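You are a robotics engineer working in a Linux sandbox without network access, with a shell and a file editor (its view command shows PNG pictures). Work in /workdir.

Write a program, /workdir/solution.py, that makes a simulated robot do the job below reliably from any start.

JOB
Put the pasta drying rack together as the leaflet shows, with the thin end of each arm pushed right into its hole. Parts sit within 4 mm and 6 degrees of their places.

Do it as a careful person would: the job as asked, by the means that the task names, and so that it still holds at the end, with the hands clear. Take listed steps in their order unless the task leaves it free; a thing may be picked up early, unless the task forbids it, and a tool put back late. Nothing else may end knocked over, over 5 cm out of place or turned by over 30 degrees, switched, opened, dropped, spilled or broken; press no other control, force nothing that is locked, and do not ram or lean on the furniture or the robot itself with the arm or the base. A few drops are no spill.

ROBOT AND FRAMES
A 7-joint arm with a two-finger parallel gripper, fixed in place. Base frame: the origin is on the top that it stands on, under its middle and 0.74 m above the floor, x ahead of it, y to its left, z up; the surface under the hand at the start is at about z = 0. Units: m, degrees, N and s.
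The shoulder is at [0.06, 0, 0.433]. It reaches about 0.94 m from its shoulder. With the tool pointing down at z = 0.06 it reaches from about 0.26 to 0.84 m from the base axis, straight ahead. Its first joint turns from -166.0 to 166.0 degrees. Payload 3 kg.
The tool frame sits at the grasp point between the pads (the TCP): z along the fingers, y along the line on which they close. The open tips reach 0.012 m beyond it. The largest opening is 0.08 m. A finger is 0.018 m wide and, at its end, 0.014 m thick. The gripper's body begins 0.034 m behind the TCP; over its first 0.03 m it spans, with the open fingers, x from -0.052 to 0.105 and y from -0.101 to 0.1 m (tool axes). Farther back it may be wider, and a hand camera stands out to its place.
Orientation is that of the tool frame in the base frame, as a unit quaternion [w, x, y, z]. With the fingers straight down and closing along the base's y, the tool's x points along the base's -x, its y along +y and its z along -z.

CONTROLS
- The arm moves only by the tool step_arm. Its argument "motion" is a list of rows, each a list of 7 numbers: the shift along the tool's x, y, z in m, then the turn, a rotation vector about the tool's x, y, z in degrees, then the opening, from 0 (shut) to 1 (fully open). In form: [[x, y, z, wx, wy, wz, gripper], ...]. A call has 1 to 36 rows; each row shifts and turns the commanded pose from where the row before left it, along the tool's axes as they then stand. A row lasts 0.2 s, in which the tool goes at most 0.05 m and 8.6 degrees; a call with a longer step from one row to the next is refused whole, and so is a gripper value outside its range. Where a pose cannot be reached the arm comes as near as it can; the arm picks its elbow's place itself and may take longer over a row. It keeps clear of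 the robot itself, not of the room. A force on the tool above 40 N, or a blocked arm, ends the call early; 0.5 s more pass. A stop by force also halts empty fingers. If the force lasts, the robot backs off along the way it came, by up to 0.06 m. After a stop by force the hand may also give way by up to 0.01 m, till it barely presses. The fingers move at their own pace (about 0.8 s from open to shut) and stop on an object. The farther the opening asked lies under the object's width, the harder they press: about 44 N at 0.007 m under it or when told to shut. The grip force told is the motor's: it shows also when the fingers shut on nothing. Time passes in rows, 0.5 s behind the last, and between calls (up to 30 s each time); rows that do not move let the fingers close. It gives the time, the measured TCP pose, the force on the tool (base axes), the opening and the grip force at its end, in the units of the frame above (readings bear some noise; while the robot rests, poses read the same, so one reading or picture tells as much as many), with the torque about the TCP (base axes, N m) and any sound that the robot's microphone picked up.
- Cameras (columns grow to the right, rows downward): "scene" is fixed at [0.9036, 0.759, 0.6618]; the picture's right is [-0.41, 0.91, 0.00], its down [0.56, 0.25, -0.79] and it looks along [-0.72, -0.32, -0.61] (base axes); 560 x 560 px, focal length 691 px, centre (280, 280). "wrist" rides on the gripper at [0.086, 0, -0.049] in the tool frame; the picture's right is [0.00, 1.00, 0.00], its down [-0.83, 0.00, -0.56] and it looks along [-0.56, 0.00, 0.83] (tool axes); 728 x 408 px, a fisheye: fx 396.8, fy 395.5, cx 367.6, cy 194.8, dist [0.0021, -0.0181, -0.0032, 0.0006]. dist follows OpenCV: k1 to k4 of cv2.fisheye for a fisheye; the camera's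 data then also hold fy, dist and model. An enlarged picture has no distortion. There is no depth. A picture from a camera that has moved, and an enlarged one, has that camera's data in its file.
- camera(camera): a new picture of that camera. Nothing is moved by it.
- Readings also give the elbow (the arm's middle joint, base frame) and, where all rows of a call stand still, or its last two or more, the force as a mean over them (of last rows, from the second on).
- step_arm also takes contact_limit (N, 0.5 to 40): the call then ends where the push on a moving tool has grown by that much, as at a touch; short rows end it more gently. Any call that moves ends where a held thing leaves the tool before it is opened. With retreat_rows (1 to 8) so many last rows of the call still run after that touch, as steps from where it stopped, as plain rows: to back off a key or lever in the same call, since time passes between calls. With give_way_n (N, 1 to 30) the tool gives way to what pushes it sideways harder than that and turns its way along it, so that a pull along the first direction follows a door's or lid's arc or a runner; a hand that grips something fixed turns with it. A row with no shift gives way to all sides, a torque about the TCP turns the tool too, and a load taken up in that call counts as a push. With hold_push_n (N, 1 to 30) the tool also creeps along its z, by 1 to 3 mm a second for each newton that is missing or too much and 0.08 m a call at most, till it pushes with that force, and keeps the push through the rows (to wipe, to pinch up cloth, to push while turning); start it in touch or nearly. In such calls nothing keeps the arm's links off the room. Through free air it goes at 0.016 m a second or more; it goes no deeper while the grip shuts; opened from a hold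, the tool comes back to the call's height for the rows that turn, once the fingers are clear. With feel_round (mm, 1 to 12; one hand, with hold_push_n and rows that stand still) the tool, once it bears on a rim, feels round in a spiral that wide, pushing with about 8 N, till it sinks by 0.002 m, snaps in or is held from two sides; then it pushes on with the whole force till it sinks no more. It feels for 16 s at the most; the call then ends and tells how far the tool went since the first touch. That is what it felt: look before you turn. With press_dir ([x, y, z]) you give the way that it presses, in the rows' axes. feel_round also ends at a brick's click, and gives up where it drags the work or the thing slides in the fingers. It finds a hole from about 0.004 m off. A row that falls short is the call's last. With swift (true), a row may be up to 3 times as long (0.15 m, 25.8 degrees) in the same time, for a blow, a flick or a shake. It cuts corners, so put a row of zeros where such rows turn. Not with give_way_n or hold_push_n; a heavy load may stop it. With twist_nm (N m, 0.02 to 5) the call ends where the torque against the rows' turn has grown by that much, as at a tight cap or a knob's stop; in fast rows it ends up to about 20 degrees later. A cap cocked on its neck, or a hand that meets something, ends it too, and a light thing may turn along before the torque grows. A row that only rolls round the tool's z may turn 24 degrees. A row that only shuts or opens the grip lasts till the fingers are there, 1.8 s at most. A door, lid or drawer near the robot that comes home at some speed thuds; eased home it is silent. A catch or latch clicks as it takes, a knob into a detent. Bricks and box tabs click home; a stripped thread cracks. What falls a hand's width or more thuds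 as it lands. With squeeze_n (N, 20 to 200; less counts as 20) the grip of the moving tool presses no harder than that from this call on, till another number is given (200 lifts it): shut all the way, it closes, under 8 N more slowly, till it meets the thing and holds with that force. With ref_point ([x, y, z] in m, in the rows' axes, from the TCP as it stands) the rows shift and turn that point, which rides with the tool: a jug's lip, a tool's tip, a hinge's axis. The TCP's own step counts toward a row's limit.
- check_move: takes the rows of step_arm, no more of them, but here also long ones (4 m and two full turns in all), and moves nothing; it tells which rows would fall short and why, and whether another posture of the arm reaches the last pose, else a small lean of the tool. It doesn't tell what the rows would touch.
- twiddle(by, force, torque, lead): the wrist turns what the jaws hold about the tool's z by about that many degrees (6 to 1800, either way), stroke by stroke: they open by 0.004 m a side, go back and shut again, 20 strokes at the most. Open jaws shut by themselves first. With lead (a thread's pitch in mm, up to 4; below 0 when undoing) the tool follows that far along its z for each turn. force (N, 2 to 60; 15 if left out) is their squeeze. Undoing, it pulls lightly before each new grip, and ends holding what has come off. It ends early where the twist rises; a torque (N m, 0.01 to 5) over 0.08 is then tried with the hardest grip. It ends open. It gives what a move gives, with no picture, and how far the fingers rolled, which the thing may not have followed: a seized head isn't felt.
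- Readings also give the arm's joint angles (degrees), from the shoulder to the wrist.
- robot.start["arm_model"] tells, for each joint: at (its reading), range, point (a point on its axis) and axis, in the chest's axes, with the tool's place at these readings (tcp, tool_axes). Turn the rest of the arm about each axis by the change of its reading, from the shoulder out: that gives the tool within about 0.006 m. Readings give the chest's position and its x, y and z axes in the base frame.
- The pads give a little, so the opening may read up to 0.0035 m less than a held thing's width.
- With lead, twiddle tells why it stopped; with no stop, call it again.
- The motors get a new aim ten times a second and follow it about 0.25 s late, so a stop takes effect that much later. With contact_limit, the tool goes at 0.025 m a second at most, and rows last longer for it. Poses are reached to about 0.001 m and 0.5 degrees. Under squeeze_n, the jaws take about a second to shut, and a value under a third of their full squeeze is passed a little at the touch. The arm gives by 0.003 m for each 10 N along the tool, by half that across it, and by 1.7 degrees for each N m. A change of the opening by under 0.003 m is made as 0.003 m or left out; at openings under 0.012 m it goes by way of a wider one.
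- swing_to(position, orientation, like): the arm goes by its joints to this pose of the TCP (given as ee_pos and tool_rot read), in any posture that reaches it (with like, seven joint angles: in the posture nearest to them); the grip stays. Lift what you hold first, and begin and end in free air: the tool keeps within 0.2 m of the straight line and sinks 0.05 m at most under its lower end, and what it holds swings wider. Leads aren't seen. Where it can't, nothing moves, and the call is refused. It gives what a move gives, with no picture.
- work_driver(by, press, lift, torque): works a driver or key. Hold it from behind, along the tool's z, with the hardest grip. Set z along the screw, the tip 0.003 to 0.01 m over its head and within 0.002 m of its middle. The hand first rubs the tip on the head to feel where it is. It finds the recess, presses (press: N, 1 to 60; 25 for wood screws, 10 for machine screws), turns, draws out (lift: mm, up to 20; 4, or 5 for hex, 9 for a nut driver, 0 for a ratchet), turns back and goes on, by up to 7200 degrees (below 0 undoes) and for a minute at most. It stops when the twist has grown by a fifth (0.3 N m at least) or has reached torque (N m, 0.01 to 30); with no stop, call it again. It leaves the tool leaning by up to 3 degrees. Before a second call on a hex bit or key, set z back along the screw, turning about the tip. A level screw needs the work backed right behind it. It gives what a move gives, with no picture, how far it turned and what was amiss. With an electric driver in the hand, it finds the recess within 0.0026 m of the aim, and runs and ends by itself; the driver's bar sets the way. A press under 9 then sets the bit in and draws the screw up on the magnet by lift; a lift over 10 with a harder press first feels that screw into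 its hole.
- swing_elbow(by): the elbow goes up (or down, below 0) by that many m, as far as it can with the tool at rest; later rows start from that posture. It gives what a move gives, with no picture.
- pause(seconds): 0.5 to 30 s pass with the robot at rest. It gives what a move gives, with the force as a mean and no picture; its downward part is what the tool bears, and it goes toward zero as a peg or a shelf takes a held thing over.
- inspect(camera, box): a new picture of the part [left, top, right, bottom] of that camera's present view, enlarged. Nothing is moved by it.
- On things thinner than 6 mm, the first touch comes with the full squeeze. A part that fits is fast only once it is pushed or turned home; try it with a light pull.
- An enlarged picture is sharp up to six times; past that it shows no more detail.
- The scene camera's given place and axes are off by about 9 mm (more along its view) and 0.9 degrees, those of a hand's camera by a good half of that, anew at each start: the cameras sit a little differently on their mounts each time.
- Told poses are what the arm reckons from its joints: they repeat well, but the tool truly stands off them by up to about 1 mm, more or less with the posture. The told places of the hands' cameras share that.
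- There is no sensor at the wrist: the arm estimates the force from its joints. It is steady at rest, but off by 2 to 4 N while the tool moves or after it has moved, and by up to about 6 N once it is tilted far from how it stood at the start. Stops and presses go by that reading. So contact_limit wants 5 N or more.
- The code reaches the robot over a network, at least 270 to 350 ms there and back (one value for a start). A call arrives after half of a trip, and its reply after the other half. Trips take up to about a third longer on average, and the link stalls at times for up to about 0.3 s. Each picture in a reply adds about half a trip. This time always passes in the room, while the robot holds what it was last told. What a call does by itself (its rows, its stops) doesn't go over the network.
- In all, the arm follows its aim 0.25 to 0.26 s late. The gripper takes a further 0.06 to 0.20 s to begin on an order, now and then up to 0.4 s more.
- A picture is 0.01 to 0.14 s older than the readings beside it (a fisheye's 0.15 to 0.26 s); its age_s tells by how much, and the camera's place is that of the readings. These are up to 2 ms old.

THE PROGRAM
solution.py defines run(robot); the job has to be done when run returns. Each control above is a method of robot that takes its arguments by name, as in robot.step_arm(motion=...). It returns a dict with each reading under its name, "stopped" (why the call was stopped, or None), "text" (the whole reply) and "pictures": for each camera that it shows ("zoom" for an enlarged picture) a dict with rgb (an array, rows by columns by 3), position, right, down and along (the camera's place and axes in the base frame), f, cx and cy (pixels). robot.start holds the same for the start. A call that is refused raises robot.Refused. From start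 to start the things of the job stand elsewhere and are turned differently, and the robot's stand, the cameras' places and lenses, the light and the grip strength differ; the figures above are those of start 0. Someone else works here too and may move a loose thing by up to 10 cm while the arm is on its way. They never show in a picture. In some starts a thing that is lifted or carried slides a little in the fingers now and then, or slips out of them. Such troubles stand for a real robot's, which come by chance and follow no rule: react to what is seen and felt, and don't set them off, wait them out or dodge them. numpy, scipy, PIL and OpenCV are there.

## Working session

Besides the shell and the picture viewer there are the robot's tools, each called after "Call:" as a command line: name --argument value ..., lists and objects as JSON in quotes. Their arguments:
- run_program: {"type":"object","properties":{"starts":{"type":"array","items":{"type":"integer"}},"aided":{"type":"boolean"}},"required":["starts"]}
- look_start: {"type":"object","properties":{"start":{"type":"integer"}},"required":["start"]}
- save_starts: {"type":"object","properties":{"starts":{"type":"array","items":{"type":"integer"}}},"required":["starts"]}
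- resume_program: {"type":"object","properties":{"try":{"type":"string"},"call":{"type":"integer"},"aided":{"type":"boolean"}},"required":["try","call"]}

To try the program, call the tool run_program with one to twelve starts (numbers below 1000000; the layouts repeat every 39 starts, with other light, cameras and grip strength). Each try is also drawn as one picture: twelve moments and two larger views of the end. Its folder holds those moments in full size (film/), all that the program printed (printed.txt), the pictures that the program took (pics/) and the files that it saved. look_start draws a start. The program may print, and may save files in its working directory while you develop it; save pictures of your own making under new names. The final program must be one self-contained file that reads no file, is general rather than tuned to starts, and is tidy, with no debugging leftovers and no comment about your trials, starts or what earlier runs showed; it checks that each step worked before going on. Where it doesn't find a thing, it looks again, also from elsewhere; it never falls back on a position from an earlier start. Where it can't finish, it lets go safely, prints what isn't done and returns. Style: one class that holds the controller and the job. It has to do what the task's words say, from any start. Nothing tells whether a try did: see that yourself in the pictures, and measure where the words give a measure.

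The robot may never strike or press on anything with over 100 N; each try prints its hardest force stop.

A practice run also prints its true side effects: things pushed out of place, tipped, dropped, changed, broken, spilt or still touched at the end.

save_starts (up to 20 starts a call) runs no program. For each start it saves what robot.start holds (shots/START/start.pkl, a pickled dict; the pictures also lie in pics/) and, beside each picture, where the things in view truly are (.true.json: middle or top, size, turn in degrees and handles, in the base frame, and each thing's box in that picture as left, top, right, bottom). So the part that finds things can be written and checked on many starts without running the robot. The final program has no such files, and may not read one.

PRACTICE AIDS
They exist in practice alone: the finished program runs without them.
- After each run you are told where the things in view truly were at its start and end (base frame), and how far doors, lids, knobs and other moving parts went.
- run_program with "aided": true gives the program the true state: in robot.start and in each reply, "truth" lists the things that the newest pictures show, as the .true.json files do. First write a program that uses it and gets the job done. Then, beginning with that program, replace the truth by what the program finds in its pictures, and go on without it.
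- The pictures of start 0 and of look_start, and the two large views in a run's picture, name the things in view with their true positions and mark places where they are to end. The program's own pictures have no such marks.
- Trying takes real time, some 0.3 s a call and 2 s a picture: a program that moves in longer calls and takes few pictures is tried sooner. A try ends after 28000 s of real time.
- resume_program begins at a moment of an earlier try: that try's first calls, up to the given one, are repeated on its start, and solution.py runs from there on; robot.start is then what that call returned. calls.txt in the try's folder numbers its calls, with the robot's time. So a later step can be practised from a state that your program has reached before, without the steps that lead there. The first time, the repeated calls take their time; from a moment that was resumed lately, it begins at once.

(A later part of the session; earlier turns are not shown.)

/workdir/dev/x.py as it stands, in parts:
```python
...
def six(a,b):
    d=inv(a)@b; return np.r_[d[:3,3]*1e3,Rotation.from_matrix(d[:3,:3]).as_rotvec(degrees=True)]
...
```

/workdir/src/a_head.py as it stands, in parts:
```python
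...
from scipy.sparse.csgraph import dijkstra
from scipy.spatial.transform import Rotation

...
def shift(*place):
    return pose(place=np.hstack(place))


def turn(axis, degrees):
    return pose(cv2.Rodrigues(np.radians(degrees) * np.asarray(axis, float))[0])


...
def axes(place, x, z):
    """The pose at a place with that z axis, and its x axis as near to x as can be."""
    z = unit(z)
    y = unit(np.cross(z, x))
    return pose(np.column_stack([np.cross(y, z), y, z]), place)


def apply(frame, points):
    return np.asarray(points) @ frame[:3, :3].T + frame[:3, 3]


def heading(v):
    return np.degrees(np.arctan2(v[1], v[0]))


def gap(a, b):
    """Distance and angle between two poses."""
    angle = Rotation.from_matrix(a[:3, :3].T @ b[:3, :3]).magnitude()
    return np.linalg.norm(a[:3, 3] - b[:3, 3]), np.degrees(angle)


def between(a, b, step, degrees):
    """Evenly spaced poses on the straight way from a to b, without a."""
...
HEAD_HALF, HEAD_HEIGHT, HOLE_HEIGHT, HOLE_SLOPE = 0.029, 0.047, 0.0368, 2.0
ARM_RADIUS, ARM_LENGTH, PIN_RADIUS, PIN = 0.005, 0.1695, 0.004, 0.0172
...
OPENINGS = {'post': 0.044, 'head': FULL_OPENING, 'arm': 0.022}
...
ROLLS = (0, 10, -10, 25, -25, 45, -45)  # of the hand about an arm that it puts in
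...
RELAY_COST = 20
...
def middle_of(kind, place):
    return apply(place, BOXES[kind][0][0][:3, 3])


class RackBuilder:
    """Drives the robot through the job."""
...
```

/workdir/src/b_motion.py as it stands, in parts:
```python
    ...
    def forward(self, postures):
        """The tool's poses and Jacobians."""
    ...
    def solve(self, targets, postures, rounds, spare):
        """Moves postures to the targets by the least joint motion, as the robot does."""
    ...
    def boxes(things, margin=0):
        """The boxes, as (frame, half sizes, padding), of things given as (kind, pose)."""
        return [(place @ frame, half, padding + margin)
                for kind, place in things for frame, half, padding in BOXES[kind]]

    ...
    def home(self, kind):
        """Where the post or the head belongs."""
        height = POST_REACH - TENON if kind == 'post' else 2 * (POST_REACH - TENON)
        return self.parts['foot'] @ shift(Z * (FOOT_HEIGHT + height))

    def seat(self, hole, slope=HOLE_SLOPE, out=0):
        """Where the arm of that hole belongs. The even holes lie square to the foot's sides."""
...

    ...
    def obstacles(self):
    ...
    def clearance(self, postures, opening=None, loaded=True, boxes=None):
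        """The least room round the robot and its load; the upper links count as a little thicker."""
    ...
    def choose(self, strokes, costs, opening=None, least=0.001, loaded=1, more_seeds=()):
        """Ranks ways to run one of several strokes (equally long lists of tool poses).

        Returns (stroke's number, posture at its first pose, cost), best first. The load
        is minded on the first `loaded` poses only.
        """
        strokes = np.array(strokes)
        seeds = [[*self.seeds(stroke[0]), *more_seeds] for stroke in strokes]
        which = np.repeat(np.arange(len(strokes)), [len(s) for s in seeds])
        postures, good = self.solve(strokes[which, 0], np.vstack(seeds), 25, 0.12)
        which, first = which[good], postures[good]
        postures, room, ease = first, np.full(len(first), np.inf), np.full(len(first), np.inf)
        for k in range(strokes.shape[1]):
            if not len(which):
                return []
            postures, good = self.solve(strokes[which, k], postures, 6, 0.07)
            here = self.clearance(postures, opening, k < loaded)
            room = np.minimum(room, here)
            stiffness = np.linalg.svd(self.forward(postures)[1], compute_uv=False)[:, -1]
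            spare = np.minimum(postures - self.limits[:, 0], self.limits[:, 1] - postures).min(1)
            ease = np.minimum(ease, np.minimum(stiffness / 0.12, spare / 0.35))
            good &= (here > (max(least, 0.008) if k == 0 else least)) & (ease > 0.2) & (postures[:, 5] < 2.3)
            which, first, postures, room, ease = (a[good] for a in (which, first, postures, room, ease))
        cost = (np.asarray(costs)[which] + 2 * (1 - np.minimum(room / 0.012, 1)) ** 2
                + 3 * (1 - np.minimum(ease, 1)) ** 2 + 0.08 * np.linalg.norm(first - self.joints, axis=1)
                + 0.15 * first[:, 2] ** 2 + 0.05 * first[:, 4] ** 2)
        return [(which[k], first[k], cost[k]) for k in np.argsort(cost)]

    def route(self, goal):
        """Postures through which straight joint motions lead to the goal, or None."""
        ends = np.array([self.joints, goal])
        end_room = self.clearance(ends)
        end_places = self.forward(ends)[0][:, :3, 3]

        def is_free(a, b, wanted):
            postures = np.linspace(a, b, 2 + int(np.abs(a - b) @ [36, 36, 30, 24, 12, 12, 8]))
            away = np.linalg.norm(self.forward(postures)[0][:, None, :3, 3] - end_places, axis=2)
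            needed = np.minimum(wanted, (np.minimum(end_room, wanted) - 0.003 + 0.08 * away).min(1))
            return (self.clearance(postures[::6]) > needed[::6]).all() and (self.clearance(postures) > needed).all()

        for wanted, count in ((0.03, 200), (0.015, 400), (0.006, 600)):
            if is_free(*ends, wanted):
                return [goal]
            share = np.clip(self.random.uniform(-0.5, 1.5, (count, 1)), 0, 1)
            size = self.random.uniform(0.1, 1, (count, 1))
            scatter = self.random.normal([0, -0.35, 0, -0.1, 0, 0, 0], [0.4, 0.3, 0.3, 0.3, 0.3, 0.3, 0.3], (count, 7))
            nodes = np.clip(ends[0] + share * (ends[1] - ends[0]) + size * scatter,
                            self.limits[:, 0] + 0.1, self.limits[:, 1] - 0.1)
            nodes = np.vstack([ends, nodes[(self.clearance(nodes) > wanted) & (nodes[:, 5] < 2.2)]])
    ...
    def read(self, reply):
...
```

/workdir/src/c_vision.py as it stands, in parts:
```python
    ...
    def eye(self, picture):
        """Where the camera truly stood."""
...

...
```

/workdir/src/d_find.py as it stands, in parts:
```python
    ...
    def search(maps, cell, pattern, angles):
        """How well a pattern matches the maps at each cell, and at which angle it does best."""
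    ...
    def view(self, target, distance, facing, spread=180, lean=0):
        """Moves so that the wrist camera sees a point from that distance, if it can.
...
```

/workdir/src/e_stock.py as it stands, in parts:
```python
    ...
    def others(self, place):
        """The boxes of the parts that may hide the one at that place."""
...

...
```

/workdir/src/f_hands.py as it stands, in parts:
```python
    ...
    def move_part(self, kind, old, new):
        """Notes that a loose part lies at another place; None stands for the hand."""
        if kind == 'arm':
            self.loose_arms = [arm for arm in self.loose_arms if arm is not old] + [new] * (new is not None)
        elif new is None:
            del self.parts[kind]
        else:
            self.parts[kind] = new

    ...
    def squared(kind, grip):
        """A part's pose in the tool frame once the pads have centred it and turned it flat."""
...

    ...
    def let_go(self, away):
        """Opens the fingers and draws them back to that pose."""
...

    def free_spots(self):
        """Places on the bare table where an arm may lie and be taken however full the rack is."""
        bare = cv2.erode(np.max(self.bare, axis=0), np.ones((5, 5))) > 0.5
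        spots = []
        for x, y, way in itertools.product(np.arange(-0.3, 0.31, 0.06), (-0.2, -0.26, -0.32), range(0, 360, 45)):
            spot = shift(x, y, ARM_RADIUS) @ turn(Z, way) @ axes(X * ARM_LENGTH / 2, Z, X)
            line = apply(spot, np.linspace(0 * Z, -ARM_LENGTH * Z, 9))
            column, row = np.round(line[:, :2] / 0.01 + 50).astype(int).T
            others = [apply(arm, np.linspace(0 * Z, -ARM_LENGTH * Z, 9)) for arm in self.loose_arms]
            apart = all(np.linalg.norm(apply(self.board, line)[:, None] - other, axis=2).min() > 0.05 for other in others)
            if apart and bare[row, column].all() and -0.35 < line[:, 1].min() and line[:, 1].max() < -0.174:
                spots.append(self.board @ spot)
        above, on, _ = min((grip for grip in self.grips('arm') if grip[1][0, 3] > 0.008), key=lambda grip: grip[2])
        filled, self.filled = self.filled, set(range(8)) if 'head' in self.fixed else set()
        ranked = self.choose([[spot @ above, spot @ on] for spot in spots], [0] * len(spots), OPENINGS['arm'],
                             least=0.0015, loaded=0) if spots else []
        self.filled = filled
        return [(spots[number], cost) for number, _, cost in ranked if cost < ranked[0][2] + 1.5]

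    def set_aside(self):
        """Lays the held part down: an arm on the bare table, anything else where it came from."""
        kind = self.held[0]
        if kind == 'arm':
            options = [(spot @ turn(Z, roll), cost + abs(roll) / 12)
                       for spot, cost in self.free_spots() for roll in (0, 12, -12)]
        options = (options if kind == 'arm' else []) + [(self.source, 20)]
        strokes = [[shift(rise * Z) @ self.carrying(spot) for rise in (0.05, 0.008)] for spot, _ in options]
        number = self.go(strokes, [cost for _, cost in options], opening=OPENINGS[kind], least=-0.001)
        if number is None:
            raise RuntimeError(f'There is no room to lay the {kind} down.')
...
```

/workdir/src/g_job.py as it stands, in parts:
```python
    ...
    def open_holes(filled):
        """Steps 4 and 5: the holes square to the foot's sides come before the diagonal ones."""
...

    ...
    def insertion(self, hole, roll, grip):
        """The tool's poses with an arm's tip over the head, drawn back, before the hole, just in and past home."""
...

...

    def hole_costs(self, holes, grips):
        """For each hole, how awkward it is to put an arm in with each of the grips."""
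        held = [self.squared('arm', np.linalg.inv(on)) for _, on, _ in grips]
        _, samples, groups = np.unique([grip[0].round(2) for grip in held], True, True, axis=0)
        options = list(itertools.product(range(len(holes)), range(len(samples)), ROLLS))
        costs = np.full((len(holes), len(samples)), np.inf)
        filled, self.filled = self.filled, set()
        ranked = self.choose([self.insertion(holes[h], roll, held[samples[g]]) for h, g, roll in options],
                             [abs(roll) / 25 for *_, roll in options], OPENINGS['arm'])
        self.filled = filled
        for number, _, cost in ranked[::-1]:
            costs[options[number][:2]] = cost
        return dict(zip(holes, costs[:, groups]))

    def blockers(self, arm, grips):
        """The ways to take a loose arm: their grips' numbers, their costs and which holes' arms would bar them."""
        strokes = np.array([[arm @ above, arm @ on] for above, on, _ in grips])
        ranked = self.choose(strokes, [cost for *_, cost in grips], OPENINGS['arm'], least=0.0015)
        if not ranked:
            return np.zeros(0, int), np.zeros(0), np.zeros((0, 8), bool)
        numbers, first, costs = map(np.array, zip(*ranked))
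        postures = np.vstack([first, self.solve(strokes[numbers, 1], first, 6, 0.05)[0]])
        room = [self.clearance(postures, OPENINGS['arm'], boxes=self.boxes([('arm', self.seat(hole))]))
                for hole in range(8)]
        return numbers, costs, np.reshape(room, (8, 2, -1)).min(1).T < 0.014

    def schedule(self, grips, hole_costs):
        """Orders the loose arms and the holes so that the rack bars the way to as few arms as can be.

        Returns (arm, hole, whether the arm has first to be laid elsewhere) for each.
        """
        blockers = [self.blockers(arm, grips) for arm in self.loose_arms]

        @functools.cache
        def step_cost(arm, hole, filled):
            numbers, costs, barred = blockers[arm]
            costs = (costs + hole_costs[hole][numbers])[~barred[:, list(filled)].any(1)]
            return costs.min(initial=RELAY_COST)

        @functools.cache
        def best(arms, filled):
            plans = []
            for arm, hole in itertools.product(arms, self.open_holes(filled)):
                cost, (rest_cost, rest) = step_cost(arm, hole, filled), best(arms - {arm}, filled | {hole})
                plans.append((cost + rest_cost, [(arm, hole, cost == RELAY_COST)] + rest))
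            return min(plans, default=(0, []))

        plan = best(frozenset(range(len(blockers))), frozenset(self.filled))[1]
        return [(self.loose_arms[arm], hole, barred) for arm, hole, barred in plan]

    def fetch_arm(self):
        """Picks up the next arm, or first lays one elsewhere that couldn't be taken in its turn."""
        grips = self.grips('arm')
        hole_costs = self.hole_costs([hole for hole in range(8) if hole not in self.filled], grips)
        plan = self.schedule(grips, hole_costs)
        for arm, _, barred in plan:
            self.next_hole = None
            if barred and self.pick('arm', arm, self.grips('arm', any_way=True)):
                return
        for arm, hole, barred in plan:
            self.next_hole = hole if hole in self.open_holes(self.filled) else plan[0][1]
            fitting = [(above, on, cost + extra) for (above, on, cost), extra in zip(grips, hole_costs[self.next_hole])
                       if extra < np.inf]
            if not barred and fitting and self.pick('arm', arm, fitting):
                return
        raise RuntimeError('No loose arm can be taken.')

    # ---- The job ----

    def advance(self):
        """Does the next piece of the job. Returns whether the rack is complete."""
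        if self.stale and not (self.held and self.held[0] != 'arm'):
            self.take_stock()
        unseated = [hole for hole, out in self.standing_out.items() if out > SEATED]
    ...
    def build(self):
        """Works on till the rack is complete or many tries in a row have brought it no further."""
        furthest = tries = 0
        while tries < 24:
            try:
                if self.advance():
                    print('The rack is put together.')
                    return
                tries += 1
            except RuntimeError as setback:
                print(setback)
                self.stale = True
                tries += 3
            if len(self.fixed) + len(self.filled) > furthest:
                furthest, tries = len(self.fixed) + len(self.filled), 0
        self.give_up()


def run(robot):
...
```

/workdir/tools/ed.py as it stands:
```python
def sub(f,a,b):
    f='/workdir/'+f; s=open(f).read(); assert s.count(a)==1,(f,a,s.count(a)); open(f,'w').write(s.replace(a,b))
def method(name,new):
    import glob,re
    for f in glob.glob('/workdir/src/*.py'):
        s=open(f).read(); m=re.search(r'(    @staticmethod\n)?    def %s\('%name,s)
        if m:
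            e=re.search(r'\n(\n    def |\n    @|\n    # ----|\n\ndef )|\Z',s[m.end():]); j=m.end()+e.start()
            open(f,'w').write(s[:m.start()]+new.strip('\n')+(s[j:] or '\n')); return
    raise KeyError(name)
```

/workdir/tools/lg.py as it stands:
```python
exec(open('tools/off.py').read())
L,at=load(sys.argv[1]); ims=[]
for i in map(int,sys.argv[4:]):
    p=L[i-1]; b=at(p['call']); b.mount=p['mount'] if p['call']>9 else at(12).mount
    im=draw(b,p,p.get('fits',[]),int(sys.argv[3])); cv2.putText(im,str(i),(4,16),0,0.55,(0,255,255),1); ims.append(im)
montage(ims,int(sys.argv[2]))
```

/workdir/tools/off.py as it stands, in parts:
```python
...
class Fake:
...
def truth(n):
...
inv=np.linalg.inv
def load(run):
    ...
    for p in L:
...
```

```bash
cd /workdir && cat > /tmp/e.py <<'E'
exec(open('tools/ed.py').read())
method('free_spots','''
    def free_spots(self):
        """Places on the bare table from which an arm can go into the rack however full that is, with their costs.

        A place costs more the more of the others it takes up.
        """
        def line(arm):
            return apply(np.linalg.inv(self.board) @ arm, np.linspace(0 * Z, -ARM_LENGTH * Z, 9))[:, :2]

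        def too_near(a, b):
            return np.linalg.norm(line(a)[:, None] - line(b), axis=2).min() < 0.039

        bare = cv2.erode(np.max(self.bare, axis=0), np.ones((5, 5))) > 0.5
        spots = []
        for x, y, way in itertools.product(np.arange(-0.36, 0.37, 0.04), np.arange(-0.18, -0.35, -0.04), range(8)):
            spot = self.board @ shift(x, y, ARM_RADIUS) @ turn(Z, 45 * way) @ axes(X * ARM_LENGTH / 2, Z, X)
            column, row = np.round(line(spot) / 0.01 + 50).astype(int).T
            if 14 < row.min() and bare[row, column].all() and not any(too_near(spot, arm) for arm in self.loose_arms):
                spots.append(spot)
        grips = [grip for grip in self.grips('arm') if grip[1][1, 1] ** 2 > 0.999 and grip[1][0, 3] > 0.007][:4]
        hole_costs = np.array(list(self.hole_costs(grips).values()))
        usable = []
        for spot, (numbers, costs, barred) in zip(spots, self.ways_to_take(spots, grips)):
            costs = (costs + hole_costs[:, numbers])[:, ~barred.any(1)].min(1, initial=RELAY_COST)
            if costs.min() < RELAY_COST:
                usable.append((spot, costs.mean()))
        usable = sorted(usable, key=lambda option: option[1])[:60]
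        return [(spot, cost + 6 * np.mean([too_near(spot, other) for other, _ in usable])) for spot, cost in usable]
''')
method('hole_costs','''
    def onward_costs(self, grips, strokes):
        """For each of several strokes of an arm, how awkward it is with each of the grips."""
        held = np.array([self.squared('arm', np.linalg.inv(on)) for _, on, _ in grips])
        _, samples, groups = np.unique(held[:, 0].round(2), True, True, axis=0)
        costs = np.full((len(strokes), len(samples)), np.inf)
        strokes = [stroke @ grip for stroke in np.array(strokes) for grip in np.linalg.inv(held[samples])]
        for number, _, cost in self.choose(strokes, [0] * len(strokes), OPENINGS['arm'], loaded=0)[::-1]:
            costs.flat[number] = cost
        return costs[:, groups]

    def hole_costs(self, grips):
        """For each empty hole, how awkward it is to put an arm in with each of the grips."""
        holes = [hole for hole in range(8) if hole not in self.filled]
        filled, self.filled = self.filled, set()
        costs = self.onward_costs(grips, [self.insertion(hole, roll, np.eye(4)) for hole in holes for roll in ROLLS])
        self.filled = filled
        return dict(zip(holes, (costs.reshape(len(holes), len(ROLLS), -1) + np.abs(ROLLS)[:, None] / 25).min(1)))
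''')
method('blockers','''
    def ways_to_take(self, arms, grips):
        """For each lying arm the grips that reach it: their numbers, their costs and which holes' arms would bar them."""
        strokes = np.array([[arm @ above, arm @ on] for arm in arms for above, on, _ in grips])
        ranked = self.choose(strokes, [cost for *_, cost in grips] * len(arms), OPENINGS['arm'], 0.0015, loaded=0)
        if not ranked:
            return [(np.zeros(0, int), np.zeros(0), np.zeros((0, 8), bool))] * len(arms)
        numbers, first, costs = map(np.array, zip(*ranked))
        postures = np.vstack([first, self.solve(strokes[numbers, 1], first, 6, 0.05)[0]])
        room = [self.clearance(postures, OPENINGS['arm'], False, self.boxes([('arm', self.seat(hole))]))
                for hole in range(8)]
        barred = np.reshape(room, (8, 2, -1)).min(1).T < 0.014
        which, numbers = np.divmod(numbers, len(grips))
        return [(numbers[which == k], costs[which == k], barred[which == k]) for k in range(len(arms))]
''')
sub('src/g_job.py','''        blockers = [self.blockers(arm, grips) for arm in self.loose_arms]
''','''        ways = [self.ways_to_take([arm], grips)[0] for arm in self.loose_arms]
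''')
sub('src/g_job.py','= blockers[arm]','= ways[arm]')
sub('src/g_job.py','range(len(blockers))','range(len(ways))')
method('fetch_arm','''
    def fetch_arm(self):
        """Picks up the next arm, or first one that couldn't be taken in its turn and has to be laid elsewhere."""
        def pick(arm, grips, onward):
            grips = [(above, on, cost + more) for (above, on, cost), more in zip(grips, onward) if more < np.inf]
            return grips and self.pick('arm', arm, grips)

        grips, any_grips = self.grips('arm'), self.grips('arm', any_way=True)
        hole_costs = self.hole_costs(grips)
        plan = self.schedule(grips, hole_costs)
        self.next_hole = None
        spots = self.free_spots() if any(barred for *_, barred in plan) else []
        if spots:
            costs = self.onward_costs(any_grips, [[shift(0.05 * Z) @ spot, shift(0.008 * Z) @ spot] for spot, _ in spots])
            costs = (costs + [[cost] for _, cost in spots]).min(0)
            if any(pick(arm, any_grips, costs) for arm, _, barred in plan if barred):
                return
        for arm, hole, _ in plan:
            self.next_hole = hole if hole in self.open_holes(self.filled) else plan[0][1]
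            if pick(arm, grips, hole_costs[self.next_hole]):
                return
        raise RuntimeError('No loose arm can be taken.')
''')
sub('src/f_hands.py','''        if kind == 'arm':
            options = [(spot @ turn(Z, roll), cost + abs(roll) / 12)
                       for spot, cost in self.free_spots() for roll in (0, 12, -12)]
        options = (options if kind == 'arm' else []) + [(self.source, 20)]
''','''        spots = self.free_spots() if kind == 'arm' and 'head' in self.fixed else []
        options = [(spot @ turn(Z, roll), cost + abs(roll) / 12) for spot, cost in spots for roll in (0, 12, -12)]
        options.append((self.source, 2 * RELAY_COST))
''')
sub('src/g_job.py','while tries < 24:','while tries < 40:')
sub('src/b_motion.py','''        strokes = np.array(strokes)
''','''        if not len(strokes):
            return []
        strokes = np.array(strokes)
''')
E
python3 /tmp/e.py
cat > tools/dry.py <<'E'
# kinematic dry run of the arm stage with ideal seeing
exec(open('tools/off.py').read())
class Dry(RackBuilder):
    def swing(s,p):
        s.joints=p.copy(); s.tool=s.forward(p[None])[0][0]; s.aim=s.tool.copy(); return True
    def run_rows(s,poses,**o):
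        for t in poses[1::2]+poses[-1:]:
            q,ok=s.solve(t[None],s.joints[None],4,0.02); s.joints=q[0]
        s.tool=s.forward(s.joints[None])[0][0]; s.aim=poses[-1].copy()
        if gap(s.tool,s.aim)[0]>0.003: s.out+=' SHORT'
        return True
    def set_opening(s,o,**k):
        s.opening=o; s.width=o if o else 0.009
    def picture(s): return None
    def measure_load(s,p): pass
    def look_closely(s,k,p,i): return p
    def take_stock(s): s.stale=False
    def check_rack(s): pass
    def enter(s,hole,roll):
        s.run_rows(sum([between(a,b,0.02,5) for a,b in itertools.pairwise([s.aim]+s.insertion(hole,roll,s.held[1]))],[])); return True
    def push_home(s,hole):
        s.let_go(s.aim@shift(-0.035*Z)); s.filled.add(hole); s.standing_out[hole]=0; s.out+='>%d'%hole
    def take_hold(s,k,p,g,in_hole=False):
        r=super().take_hold(k,p,g)
        if r: s.out+=' (%d,%d)'%tuple(apply(inv(s.board),middle_of(k,p))[:2]*100)
        else: s.out+=' x'
        return r
    def set_aside(s):
        super().set_aside(); a=inv(s.board)@s.loose_arms[-1]; s.out+='~[%d,%d,%d]'%(*(middle_of('arm',a)[:2]*100).round(),round(heading(a[:3,2])))
    def give_up(s): s.out+=' GAVE UP'
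    def advance(s):
        try: return super().advance()
        except RuntimeError as e:
            s.out+=' !'+str(e); s.bad+=1
            if s.bad>2: raise KeyError
            raise
def dry(n,jitter=0):
    b=Dry(Fake(n)); b.board,b.parts,b.loose_arms=truth(n); b.out=''; b.bad=0
    if jitter:
        r=np.random.default_rng(n+jitter); c=b.board[:3,3]; M=shift(c+np.r_[r.uniform(-0.03,0.03,2),0])@turn(Z,r.uniform(-4,4))@shift(-c)
        b.board=M@b.board; b.parts={k:M@v for k,v in b.parts.items()}; b.loose_arms=[M@a for a in b.loose_arms]
        b.parts['foot']=b.parts['foot']@shift(*r.uniform(-0.015,0.015,2),0)@turn(Z,r.uniform(-20,20))
    for kind in('post','head'): b.parts[kind]=b.home(kind); b.fixed.add(kind)
    side=np.arange(-50,51)*0.01; x,y=np.meshgrid(side,side); P=apply(b.board,np.dstack([x,y,0*x]))
    b.bare=[np.float32((y>-0.39)&(y<0.15)&((np.abs(x)>0.33)|(y<-0.15))&(np.abs(x)<0.42)&(np.linalg.norm(P,axis=2)>0.16))]
    b.view(apply(b.home('head'),Z*HOLE_HEIGHT),0.2,0)
    return b
def play(b):
    import io
    with contextlib.redirect_stdout(io.StringIO()),contextlib.suppress(KeyError): b.build()
if __name__=='__main__' and sys.argv[0].endswith('dry.py'):
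    for n in map(int,sys.argv[2:]):
        t=time.time(); b=dry(n,int(sys.argv[1])); play(b); print(n,len(b.filled),b.out,'%.0fs'%(time.time()-t),flush=True)
E
export OMP_NUM_THREADS=1 OPENBLAS_NUM_THREADS=1; (python3 tools/dry.py 0 8 13 > /tmp/o1 2>&1 &  python3 tools/dry.py 0 15 2 > /tmp/o2 2>&1; wait); cat /tmp/o1 /tmp/o2
```

```text
8 8  (14,-4)~[16,-34,180] (28,-4)~[-28,-34,180] (-14,-4)>2 (-18,-4)>6 (18,-4)>4 (23,-4)>0 (-23,-4)>5 (-27,-4)>1 (16,-34)>3 (-27,-34)>7 58s
13 8  (-23,-4)~[16,-34,180] (-28,-4)~[-24,-34,0] (28,-4)~[-20,-22,0] (-14,-4)>2 (23,-4)>6 (14,-4)>4 (19,-4)>0 (16,-34)>1 (-24,-34)>3 (-20,-22)>7 (-19,-4)>5 83s
15 8  (-18,-4)~[-12,-26,0] (-23,-4)~[-12,-30,0] (-27,-4)~[-12,-34,0] (-14,-4)>4 (14,-4)>2 (18,-4)>6 (23,-4)>0 (-12,-26)>3 (27,-4)>7 (-12,-30)>5 (-12,-34)>1 122s
2 8  (28,-4)~[12,-30,0] (14,-4)>2 (-14,-4)>4 (23,-4)>6 (19,-4)>0 (-19,-4)>3 (11,-30)>1 (-23,-4)>5 (-28,-4)>7 48s
```

```bash
cd /workdir && cat > /tmp/a.py <<'E'
import glob,re
for f in sorted(glob.glob('runs/02[23]*/trace.txt')):
    L=open(f).read().splitlines(); out=[]; seen=set()
    for i,l in enumerate(L):
        m=re.search(r'held True .*\[\s*(\S+)\s+(\S+)\s+(\S+)\s*\]$',l)
        if m and float(m[2])<-0.16 and m.groups() not in seen:
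            seen.add(m.groups()); j=i
            while 'take_hold' not in L[j]: j-=1
            out.append(re.sub(r'\s+',' ',L[j+1].split('arm')[1]))
    print(f[5:16],out)
E
python3 /tmp/a.py
```

```text
022_start25 []
022_start39 [' 0.77 [-0. -0.1 0.8 -0. -0. 0. ]', ' 0.71 [-0. -5.6 -0.2 0.1 0. 0. ]', ' 0.75 [-0. 0. 0.2 0.1 0. 0. ]']
022_start42 [' 0.73 [-0. -1.3 -2.1 -0.3 0. -0. ]', ' 0.82 [-0. -0.9 -0.6 -0.1 0. 0. ]', ' 0.67 [-0. 2.3 0. -0. 0. 0. ]']
022_start49 [' 0.85 [-0. 0.1 -0.9 -0.3 0. 0. ]']
022_start51 [' 0.74 [ -0. 2.9 -170.4 -179.7 0. -0. ]']
022_start73 [' 0.92 [-0. 0.4 -1.5 0.2 0. 0. ]']
023_start40 [' 0.80 [-0. -0.6 -0.6 0.2 0. -0. ]']
023_start41 [' 0.85 [-0. 0.5 3.4 0.1 0. 0. ]']
023_start44 [' 0.74 [-0. 0.2 -1.6 -1. 0. -0. ]', ' 0.82 [-0. 0. -0.8 -0.2 0. -0. ]', ' 0.85 [-0. -6.8 0.1 0.3 0. 0. ]', ' 0.81 [-0. -1.1 -0.8 0.4 0. 0. ]']
023_start45 [' 0.87 [-0. 0.2 0.8 0.2 0. 0. ]', ' 0.81 [-0. 0.5 0.5 0.2 0. -0. ]', ' 0.87 [-0. -0.7 -0.4 0.1 0. 0. ]']
023_start46 []
023_start47 []
023_start50 [' 0.86 [-0. -0. 4. -0.2 0. 0. ]', ' 0.87 [-0. -6.8 -1.6 0.2 0. -0. ]', ' 0.85 [-0. 1.6 -0.5 -0.4 0. 0. ]', ' 0.84 [-0. 0.1 -0.1 0. 0. -0. ]']
023_start52 []
023_start53 [' 0.84 [-0. -0.4 -0.2 0.2 0. 0. ]', ' 0.94 [-0. -0.6 -0.1 0.1 0. -0. ]', ' 0.88 [-0. -0.2 0. 0.1 0. -0. ]', ' 0.63 [ 0. 1.3 -0. -0.1 0. 0. ]', ' 0.97 [-0. -0.7 0. -0.2 0. 0. ]', ' 0.51 [-0. 0.1 -1.4 0.1 -0. -0. ]', ' 0.95 [ 0. 0.6 0.5 0. -0. 0. ]']
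023_start54 []
023_start55 [' 0.86 [-0. 0.4 0.4 0.4 0. 0. ]', ' 0.89 [-0. 1.2 -0.1 -0. 0. -0. ]']
023_start56 [' 0.90 [-0. 1.4 -0.5 -0.2 0. -0. ]', ' 0.96 [-0. 1.4 -1. -0.3 0. 0. ]']
```

```bash
cd /workdir && cat > /tmp/e.py <<'E'
exec(open('tools/ed.py').read())
method('free_spots','''
    def free_spots(self):
        """Places on the bare table from which an arm can go into the rack however full that is, with their costs.

        A place costs more the more of the others it takes up.
        """
        def line(arm):
            return apply(np.linalg.inv(self.board) @ arm, np.linspace(0 * Z, -ARM_LENGTH * Z, 9))[:, :2]

        def crowds(arm, lines):
            return cdist(np.reshape(lines, (-1, 2)), line(arm)).reshape(-1, 9 * 9).min(1) < 0.044

        bare = cv2.erode(np.max(self.bare, axis=0), np.ones((5, 5))) > 0.5
        taken, spots = [line(arm) for arm in self.loose_arms], []
        for x, y, way in itertools.product(np.arange(-8, 9) * 0.045, np.arange(4) * 0.045 - 0.34, range(0, 360, 45)):
            spot = self.board @ shift(x, y, ARM_RADIUS) @ turn(Z, way) @ axes(X * ARM_LENGTH / 2, Z, X)
            column, row = np.round(line(spot) / 0.01 + 50).astype(int).T
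            if row.min() > 13 and bare[row, column].all() and not crowds(spot, taken).any():
                spots.append(spot)
        grips = [grip for grip in self.grips('arm') if grip[1][1, 1] ** 2 > 0.999 and grip[1][0, 3] > 0.007][:4]
        hole_costs = np.array(list(self.hole_costs(grips).values()))
        usable = []
        for spot, (numbers, costs, barred) in zip(spots, self.ways_to_take(spots, grips)):
            costs = (costs + hole_costs[:, numbers])[:, ~barred.any(1)].min(1, initial=RELAY_COST)
            if costs.min() < RELAY_COST:
                usable.append((spot, costs.mean()))
        usable = sorted(usable, key=lambda option: option[1])[:40]
        lines = [line(spot) for spot, _ in usable]
        return [(spot, cost + 6 * crowds(spot, lines).mean()) for spot, cost in usable]
''')
sub('src/a_head.py','from scipy.spatial.transform','from scipy.spatial.distance import cdist\nfrom scipy.spatial.transform')
E
python3 /tmp/e.py; cat > /tmp/a.py <<'E'
exec(open('tools/dry.py').read())
import cProfile,pstats
b=dry(15); cProfile.run('play(b)','/tmp/prof'); print(b.out); pstats.Stats('/tmp/prof').sort_stats('cumtime').print_stats(22)
E
export OMP_NUM_THREADS=1 OPENBLAS_NUM_THREADS=1; python3 /tmp/a.py | cut -c1-150
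```

```text
 (-18,-4)~[0,-30,0] (-23,-4)~[-5,-34,0] (-27,-4)~[-9,-25,0] (-14,-4)>4 (14,-4)>2 (18,-4)>6 (23,-4)>0 (27,-4)>3 (0,-29)>7 (-4,-34)>5 (-9,-25)>1
Sat Dec 26 12:31:51 2026    /tmp/prof

         45546620 function calls (45522691 primitive calls) in 153.302 seconds

   Ordered by: cumulative time
   List reduced from 324 to 22 due to restriction <22>

   ncalls  tottime  percall  cumtime  percall filename:lineno(function)
        1    0.000    0.000  153.302  153.302 {built-in method builtins.exec}
        1    0.000    0.000  153.302  153.302 <string>:1(<module>)
        1    0.000    0.000  153.302  153.302 <string>:48(play)
        1    0.000    0.000  153.302  153.302 sol:1437(build)
       23    0.000    0.000  153.301    6.665 <string>:31(advance)
       23    0.002    0.000  153.301    6.665 sol:1390(advance)
       22    0.004    0.000   98.005    4.455 sol:507(go)
       28    6.602    0.236   93.209    3.329 sol:406(route)
        3    0.001    0.000   87.736   29.245 <string>:28(set_aside)
        3    0.003    0.001   87.735   29.245 sol:1132(set_aside)
       11    0.003    0.000   63.972    5.816 sol:1366(fetch_arm)
      108    0.172    0.002   54.822    0.508 sol:376(choose)
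    22855    4.017    0.000   51.012    0.002 sol:334(clearance)
    20442    1.051    0.000   44.353    0.002 sol:412(is_free)
      708    8.009    0.011   40.274    0.057 sol:279(solve)
    22855   19.335    0.001   35.942    0.002 sol:355(room)
       66    0.088    0.001   29.173    0.442 sol:1328(ways_to_take)
       20    0.036    0.002   23.535    1.177 sol:1310(onward_costs)
    26677    8.016    0.000   21.538    0.001 sol:270(forward)
       11    0.002    0.000   19.929    1.812 sol:1342(schedule)
       11    0.001    0.000   16.689    1.517 sol:1368(pick)
```

```bash
cd /workdir && cat > /tmp/a.py <<'E'
exec(open('tools/dry.py').read())
R=RackBuilder.route
def route(s,g):
    t=time.time(); r=R(s,g); t=time.time()-t
    if t>1: print(s.out[-22:],np.degrees(s.joints).round(0),np.degrees(g).round(0),(s.clearance(np.array([s.joints,g]))*1e3).round(),r and len(r),'%.1f'%t); pickle.dump((s.__dict__|dict(robot=None),g),open('/tmp/route%d.pkl'%len(glob.glob('/tmp/route*')),'wb'))
    return r
Dry.route=route
b=dry(15); play(b)
E
rm -f /tmp/route*; export OMP_NUM_THREADS=1 OPENBLAS_NUM_THREADS=1; python3 /tmp/a.py | cut -c1-200
```

```text
(no output)
```

```bash
cd /workdir && cat > /tmp/a.py <<'E'
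exec(open('tools/dry.py').read())
for f in sorted(glob.glob('/tmp/route*')):
    d,g=pickle.load(open(f,'rb')); s=Dry.__new__(Dry); s.__dict__.update(d)
    print(s.out[-22:],np.degrees(s.joints).round(0),np.degrees(g).round(0),(s.clearance(np.array([s.joints,g]))*1e3).round(),six(np.eye(4),s.held[1]).round())
E
python3 /tmp/a.py | cut -c1-200
```

```text
 (-18,-4) [ 60.  23.  -7. 152. -26.  31. -10.] [ -5.  36.  -1. 129.  -2.  43.  -3.] [29. 50.] [-58.   0. -20. 154.   0. -93.]
-4)~[0,-30,0] (-23,-4) [ 67.  24.  -4. 150. -18.  34.  -8.] [-11.  30.  -4. 145.  -7.  32.  -5.] [49. 50.] [-21.   0.  -1. 154.   0. -93.]
-4)~[0,-30,0] (-23,-4) [ 67.  24.  -4. 150. -18.  34.  -8.] [  9.  32. -19. 145.  12.  33. -19.] [49. 50.] [-21.   0.  -1. 154.   0. -93.]
-4)~[0,-30,0] (-23,-4) [ 67.  24.  -4. 150. -18.  34.  -8.] [ 17.  34. -24. 144.  20.  34. -25.] [49. 50.] [-21.   0.  -1. 154.   0. -93.]
-4)~[0,-30,0] (-23,-4) [ 67.  24.  -4. 150. -18.  34.  -8.] [-47.  45.  35. 126. -50.  58.  34.] [49. 48.] [-21.   0.  -1. 154.   0. -93.]
4)~[-5,-34,0] (-27,-4) [ 46.  25.  19. 151. -32.  37.   8.] [ -1.  33.   0. 138.   1.  37.   0.] [10. 30.] [-21.   0.  -1. 154.   0. -93.]
4)~[-5,-34,0] (-27,-4) [ 46.  25.  19. 151. -32.  37.   8.] [ -2.  33.   1. 138.  -0.  37.   1.] [10. 31.] [-21.   0.  -1. 154.   0. -93.]
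4)~[-5,-34,0] (-27,-4) [ 46.  25.  19. 151. -32.  37.   8.] [-28.  36.  22. 137. -23.  40.  18.] [10. 46.] [-21.   0.  -1. 154.   0. -93.]Traceback (most recent call last):
  File "/tmp/a.py", line 4, in <module>
    print(s.out[-22:],np.degrees(s.joints).round(0),np.degrees(g).round(0),(s.clearance(np.array([s.joints,g]))*1e3).round(),six(np.eye(4),s.held[1]).round())
                                                                                                                                           ~~~~~~^^^
TypeError: 'NoneType' object is not subscriptable
```

```bash
cd /workdir && cat > /tmp/a.py <<'E'
exec(open('tools/dry.py').read())
for f in sorted(glob.glob('/tmp/route*'))[:2]:
    d,g=pickle.load(open(f,'rb')); s=Dry.__new__(Dry); s.__dict__.update(d)
    P=np.linspace(s.joints,g,15); print((s.clearance(P)*1e3).round())
    for k,bx in enumerate(s.obstacles()):
        c=s.clearance(P,boxes=[bx])
        if c.min()<0.03: print(k,(c*1e3).round(),(s.clearance(P,loaded=False,boxes=[bx]).min()*1e3).round())
    t=time.time(); r=s.route(g); print(r and np.degrees(r).round(),time.time()-t)
E
python3 /tmp/a.py | cut -c1-200
```

```text
[ 29.  44.  21.  -7. -26. -34. -65. -74. -47. -33. -34. -17.   9.  40.  50.]
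1 [ 29.  44.  63.  85. 109. 133. 156. 163. 171. 177. 184. 189. 195. 200. 204.] 29.0
12 [72. 70. 50. 31. 24. 22. 20. 18. 16. 14. 26. 47. 46. 54. 73.] 16.0
13 [ 77.  50.  21.  -5. -26. -34. -52. -60. -31. -13.  -8.   8.  32.  60.  93.] -60.0
14 [ 83.  52.  22.  -7. -17. -33. -58. -74. -43. -33. -24.  -1.  26.  55.  87.] -74.0
15 [ 98.  68.  37.   7. -17. -16. -49. -64. -32. -33. -34. -16.  14.  47.  82.] -64.0
16 [ 90.  60.  31.   8. -11. -30. -65. -64. -47. -26. -34. -17.   9.  40.  74.] -65.0
17 [ 83.  52.  22.  -7. -14. -33. -64. -66. -47. -19. -20. -14.   9.  40.  74.] -66.0
[[ 32.  26.   1. 114. -23.  16. -19.]
 [ -5.  36.  -1. 129.  -2.  43.  -3.]] 8.26440978050232
[ 49.  44.  46.  32.   4. -20. -44. -67. -45.  -7.  19.  32.  44.  42.  50.]
12 [ 89.  74.  67.  65.  46.  31.  21.  18.  18.  39.  51.  51.  62.  84. 111.] 18.0
13 [136. 100.  66.  33.   8. -20. -27. -48. -28.  10.  37.  51.  73. 101. 132.] -48.0
14 [141. 105.  68.  32.   4.  -8. -44. -64. -28.   8.  20.  39.  65.  96. 128.] -64.0
15 [156. 120.  83.  46.  10.  -8. -27. -67. -43.  -2.  19.  32.  54.  82. 113.] -67.0
16 [145. 110.  75.  42.  17.   0. -31. -53. -45.  -7.  20.  32.  54.  82. 113.] -53.0
17 [141. 105.  68.  32.   4.  -4. -44. -52. -40.  -7.  33.  47.  65.  90. 119.] -52.0
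None 9.543970823287964
```

```bash
cd /workdir && cat > /tmp/b.py <<'E'
exec(open('tools/dry.py').read())
def route(self, goal, V):
    ends = np.array([self.joints, goal])
    end_room = self.clearance(ends)
    end_places = self.forward(ends)[0][:, :3, 3]
    def is_free(a, b, wanted):
        postures = np.linspace(a, b, 2 + int(np.abs(a - b) @ [36, 36, 30, 24, 12, 12, 8]))
        away = np.linalg.norm(self.forward(postures)[0][:, None, :3, 3] - end_places, axis=2)
        needed = np.minimum(wanted, (np.minimum(end_room, wanted) - 0.003 + 0.08 * away).min(1))
        return (self.clearance(postures[::6]) > needed[::6]).all() and (self.clearance(postures) > needed).all()
    for wanted, count in V['stages']:
        if is_free(*ends, wanted):
            return [goal],wanted
        share = np.clip(self.random.uniform(-0.5, 1.5, (count, 1)), 0, 1)
        nodes = ends[0] + share * (ends[1] - ends[0])
        targets = self.forward(nodes)[0]
        size = self.random.uniform(0, 1, (count, 1))
        targets[:, :3, 3] += self.random.uniform([-0.15, -0.15, 0.1], [0.15, 0.15, 0.4], (count, 3)) * size**V['p']
        nodes = self.solve(targets, nodes, 6, 0.1)[0] + self.random.normal(0, V['s'], (count, 7)) * self.random.uniform(0, 1, (count, 1))**2
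        nodes = np.clip(nodes, self.limits[:, 0] + 0.1, self.limits[:, 1] - 0.1)
        nodes = np.vstack([ends, nodes[(self.clearance(nodes) > wanted) & (nodes[:, 5] < 2.2)]])
        lengths = np.linalg.norm((nodes[:, None] - nodes) * [1, 1, 0.8, 0.8, 0.4, 0.4, 0.3], axis=2) + 0.25
        lengths = lengths ** 1.3
        checked = set()
        while len(checked) < V['n'] * count:
            before = dijkstra(lengths, indices=1, return_predecessors=True)[1]
            if before[0] < 0:
                break
            path = [0]
            while path[-1] != 1:
                path.append(before[path[-1]])
            for a, b in zip(path, path[1:]):
                if (a, b) not in checked:
                    checked.add((a, b))
                    if not is_free(nodes[a], nodes[b], wanted):
                        lengths[a, b] = lengths[b, a] = np.inf
                        if V['pen']:
                            for k in (a,b):
                                if k>1: lengths[k]*=V['pen']; lengths[:,k]*=V['pen']
                        break
            else:
                return list(nodes[path[1:]]),wanted
    return None,0
S=((0.03,100),(0.03,200),(0.015, 300), (0.006, 400))
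for V in [dict(stages=S,p=0.7,s=0.3,n=2,pen=0),dict(stages=S,p=0.7,s=0.3,n=2,pen=1.2),dict(stages=S,p=0.7,s=0.3,n=2,pen=1.6)]:
    out=[]
    for f in sorted(glob.glob('/tmp/route*')):
        d,g=pickle.load(open(f,'rb')); s=Dry.__new__(Dry); s.__dict__.update(d)
        t=time.time(); r,w=route(s,g,V); out.append('%s/%d/%.1f/%.1fs'%(r and len(r),w*1e3,np.abs(np.diff([s.joints]+r,axis=0)).max(1).sum() if r else 0,time.time()-t))
    print(*out)
E
python3 /tmp/b.py
```

```text
None/0/0.0/5.4s None/0/0.0/5.6s None/0/0.0/5.8s None/0/0.0/5.3s 3/30/2.4/1.4s 4/30/1.8/0.3s None/0/0.0/5.3s None/0/0.0/5.6s 3/6/4.0/4.6s
2/30/2.2/0.2s 2/30/2.1/0.2s 3/30/1.9/0.2s 3/30/1.8/0.2s 2/30/3.0/0.2s 3/30/2.2/0.2s 3/30/1.9/0.2s 3/30/2.4/0.3s 3/30/4.2/0.4s
2/30/2.2/0.2s 2/30/2.1/0.2s 3/30/2.0/0.3s 3/30/2.0/0.2s 2/30/3.0/0.2s 3/30/1.9/0.2s 3/30/1.9/0.2s 3/30/2.2/0.2s 3/30/4.2/0.3s
```

```bash
cd /workdir && cat > /tmp/e.py <<'E'
exec(open('tools/ed.py').read())
method('detours','') if 0 else 0
s=open('src/b_motion.py').read()
a=s.index('        for wanted, count in ((0.03, 200)'); b=s.index('            lengths = np.linalg.norm((nodes')
s=s[:a]+'''        for wanted, count in ((0.03, 100), (0.03, 200), (0.015, 300), (0.006, 400)):
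            if is_free(*ends, wanted):
                return [goal]
            nodes = self.detours(*ends, count)
            nodes = np.vstack([ends, nodes[(self.clearance(nodes) > wanted) & (nodes[:, 5] < 2.2)]])
'''+s[b:]
s=s.replace('''                            lengths[a, b] = lengths[b, a] = np.inf
''','''                            lengths[a, b] = lengths[b, a] = np.inf
                            lengths[[a, b]] *= 1.3
                            lengths[:, [a, b]] *= 1.3
''')
s=s.replace('''    def route(self, goal):''','''    def detours(self, start, goal, count):
        """Random postures, mostly with the tool above the straight joint motion between two others."""
        share, size, scatter = self.random.uniform([-0.5, 0, 0], [1.5, 1, 1], (count, 3)).T[..., None]
        postures = start + np.clip(share, 0, 1) * (goal - start)
        targets = self.forward(postures)[0]
        targets[:, :3, 3] += size ** 0.7 * self.random.uniform([-0.15, -0.15, 0.1], [0.15, 0.15, 0.4], (count, 3))
        postures = self.solve(targets, postures, 6, 0.1)[0] + scatter ** 2 * self.random.normal(0, 0.3, (count, 7))
        return np.clip(postures, self.limits[:, 0] + 0.1, self.limits[:, 1] - 0.1)

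    def route(self, goal):''')
open('src/b_motion.py','w').write(s)
E
python3 /tmp/e.py; cat > /tmp/a.py <<'E'
exec(open('tools/dry.py').read())
out=[]
for f in sorted(glob.glob('/tmp/route*'))*2:
    d,g=pickle.load(open(f,'rb')); s=Dry.__new__(Dry); s.__dict__.update(d); s.random=np.random.default_rng()
    t=time.time(); r=s.route(g); out.append('%s/%.1f/%.1fs'%(r and len(r),np.abs(np.diff([s.joints]+r,axis=0)).max(1).sum() if r else 0,time.time()-t))
print(*out)
E
python3 /tmp/a.py
```

```text
3/2.4/0.1s 3/2.1/0.1s 3/2.2/0.2s 3/2.2/0.2s 3/3.0/0.1s 3/1.8/0.2s 3/2.1/0.2s 3/2.7/0.2s 4/5.5/0.4s 3/2.2/0.1s 3/2.1/0.1s 3/2.1/0.2s 4/1.8/0.1s 3/3.2/0.1s 3/2.2/0.1s 4/1.6/0.1s 3/1.6/0.1s 4/5.6/0.4s
```

```bash
cd /workdir && cat > /tmp/e.py <<'E'
exec(open('tools/ed.py').read())
sub('src/b_motion.py','''                            lengths[[a, b]] *= 1.3
                            lengths[:, [a, b]] *= 1.3
''','''                            suspects = [node for node in (a, b) if node > 1]
                            lengths[suspects] *= 1.3
                            lengths[:, suspects] *= 1.3
''')
E
python3 /tmp/e.py; export OMP_NUM_THREADS=1 OPENBLAS_NUM_THREADS=1; nohup python3 tools/dry.py 0 $(seq 0 38) > out/dry0.txt 2>&1 &
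cd /workdir; grep -n "" runs/023_start46/trace.txt | cut -c1-170 | sed -n 25,100p
```

```text
25:[45 92s p12]    fit measure_post post 0.94 [-0.2  0.6  0.1  0.1  0.  -0. ]
26:[45 92s p12] press_on
27:[47 99s p12]    stop stopped in row 22: the force on the tool changed by as much as was ask z 256.4 F [0.0, 1.2, 1.8] w 0.0578 
28:[50 104s p12] check_rack
29:[52 106s p13]    fit measure_head head 1.14 [ 0. -0. -0. -0. -0. -0.]
30:[52 106s p13]    plan [ 0.19 -0.04]>2 [ 0.24 -0.04]>4 [ 0.28 -0.04]>6 [ 0.15 -0.04]>0 [-0.14 -0.04]>1 [-0.28 -0.04]>5 [-0.23 -0.05]>7 [-0.19 -0.04]>3
31:[52 106s p13] take_hold arm
32:[56 117s p14]    fit look_closely arm 0.95 [ 0.   0.3  0.  -0.  -0.   0. ]
33:[56 117s p14]    fit look_closely arm 0.95 [ 0. -0. -0.  0. -0. -0.]
34:[59 125s p14]    held True 0.009 [58.  0. 36.  0. 60.  0.] [ 0.19 -0.04  0.03]
35:[60 127s p14] mount_arm
36:[62 132s p14] enter 2 0
37:[63 132s p15]    fit measure_load arm 0.99 [ 0.4  0.2 -0.3 -0.2  0.5  0. ]
38:[63 132s p15]    fit measure_head head 0.90 [ 0.  0.  0.  0. -0. -0.]
39:[66 140s p16]    fit measure_head head 1.29 [ 1.5 -1.5 -0.  -0.   0.  -0.1]
40:[67 145s p16]    entered False
41:[67 145s p16] enter 2 0
42:[68 145s p17]    fit measure_load arm 0.99 [ 2.8 -0.2 -0.   0.1  3.5  0. ]
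43:[68 145s p17]    fit measure_head head 0.90 [ 1.1  1.2 -0.4 -0.  -0.   0. ]
44:[71 152s p18]    fit measure_head head 1.21 [-1. -1. -0.  0. -0.  0.]
45:[72 157s p18]    entered False
46:[72 157s p18] enter 2 0
47:[73 157s p19]    fit measure_load arm 0.98 [ 0.1 -0.  -0.  -0.   0.2  0. ]
48:[73 157s p19]    fit measure_head head 0.84 [-0. -0.  0. -0.  0. -0.]
49:[76 165s p20]    fit measure_head head 1.49 [ 0.1 -1.9 -0.  -0.   0.   0. ]
50:[77 170s p20]    entered False
51:[77 170s p20] SETBACK The arm didn't find its hole.
52:[77 170s p20] take_stock
53:[84 179s p23] check_rack
54:[87 183s p24]    fit measure_head head 1.24 [ 0. -0. -0. -0.  0.  0.]
55:[87 183s p24]    fit take_stock arm 0.74 [-0.   0.2  0.2  0.   0.   0. ]
56:[87 183s p24]    fit take_stock arm 0.76 [-1.9  1.1 -0.7  0.6  1.   0. ]
57:[87 183s p24]    fit take_stock arm 0.76 [-0.   0.3  0.5  0.1  0.   0. ]
58:[87 183s p24]    fit take_stock arm 0.83 [-0.   0.5  0.5 -0.2  0.  -0. ]
59:[87 183s p24]    fit take_stock arm 0.73 [-0.  -0.3 -0.2 -0.4  0.   0. ]
60:[87 183s p24]    fit take_stock arm 0.76 [-0.1 -0.3 -0.6 -0.3  0.7 -0. ]
61:[87 183s p24]    fit take_stock arm 0.84 [-0.   0.1  0.8 -0.5  0.   0. ]
62:[87 183s p24]    fit take_stock arm 0.83 [-0.   0.   0.9 -0.5  0.   0. ]
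63:[87 183s p24]    fit take_stock arm 0.79 [-0.   0.1  0.1 -0.6  0.  -0. ]
64:[87 183s p24]    stock ['foot', 'post', 'head'] 7 fixed {'post', 'head'} set() mount [ 4.4 -3.3  3.7 -0.2  0.1  0.6]
65:[87 183s p24] mount_arm
66:[88 187s p24] enter 2 0
67:[89 187s p25]    fit measure_load arm 0.99 [-0.1  0.  -0.1 -0.  -0.1 -0. ]
68:[89 187s p25]    fit measure_head head 0.94 [ 0.  0. -0.  0. -0. -0.]
69:[92 194s p26]    fit measure_head head 1.86 [-0.  0.  0.  0.  0.  0.]
70:[92 194s p26]    entered True
71:[92 194s p26] push_home 2
72:[96 203s p27]    fit measure_head head 1.76 [-0.  0.  0.  0.  0.  0.]
73:[96 203s p27]    arm 2 out 2.6 sup 0.85
74:[96 203s p27] push_again 2
75:[96 203s p27] take_hold arm
76:[98 205s p28]    fit look_closely arm 0.90 [-0.7 -0.2  0.2  0.1  0.9 -0. ]
77:[101 213s p28]    held True 0.0088 [63.  0. 24.  0. 72.  0.] [0.   0.04 0.26]
78:[101 213s p28] push_home 2
79:[105 220s p29]    fit measure_head head 1.73 [ 0.  0. -0. -0.  0. -0.]
80:[105 220s p29]    arm 2 out 2.7 sup 0.90
81:[105 220s p29] push_again 2
82:[105 220s p29] take_hold arm
83:[107 223s p30]    fit look_closely arm 0.90 [-0.6  0.   0.   0.4  0.7  0. ]
84:[110 230s p30]    held True 0.0088 [63.  0. 23.  0. 72.  0.] [0.   0.04 0.26]
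85:[110 230s p30] push_home 2
86:[114 238s p31]    fit measure_head head 1.73 [-0.  0. -0. -0.  0. -0.]
87:[114 238s p31]    arm 2 out 2.3 sup 0.92
88:[114 238s p31] push_again 2
89:[114 238s p31] take_hold arm
90:[116 240s p32]    fit look_closely arm 0.91 [-1.   0.3 -0.  -0.   0.6  0. ]
91:[119 248s p32]    held True 0.0088 [63.  0. 23.  0. 72.  0.] [0.   0.04 0.26]
92:[119 248s p32] push_home 2
93:[123 255s p33]    fit measure_head head 1.71 [-0.  0. -0.  0.  0.  0.]
94:[123 255s p33]    arm 2 out 2.5 sup 0.94
95:[123 255s p33] push_again 2
96:[123 255s p33] take_hold arm
97:[125 257s p34]    fit look_closely arm 0.91 [-1.1  0.5 -0.  -0.   0.5  0. ]
98:[128 265s p34]    held True 0.0088 [63.  0. 23.  0. 72.  0.] [0.   0.04 0.26]
99:[128 265s p34] push_home 2
100:[132 272s p35]    fit measure_head head 1.73 [-0. -0. -0. -0.  0.  0.]
```

```bash
cd /workdir && python3 tools/lg.py 023_start46 3 480 15 16 18 20 26 27
```

```text
(no output)
```

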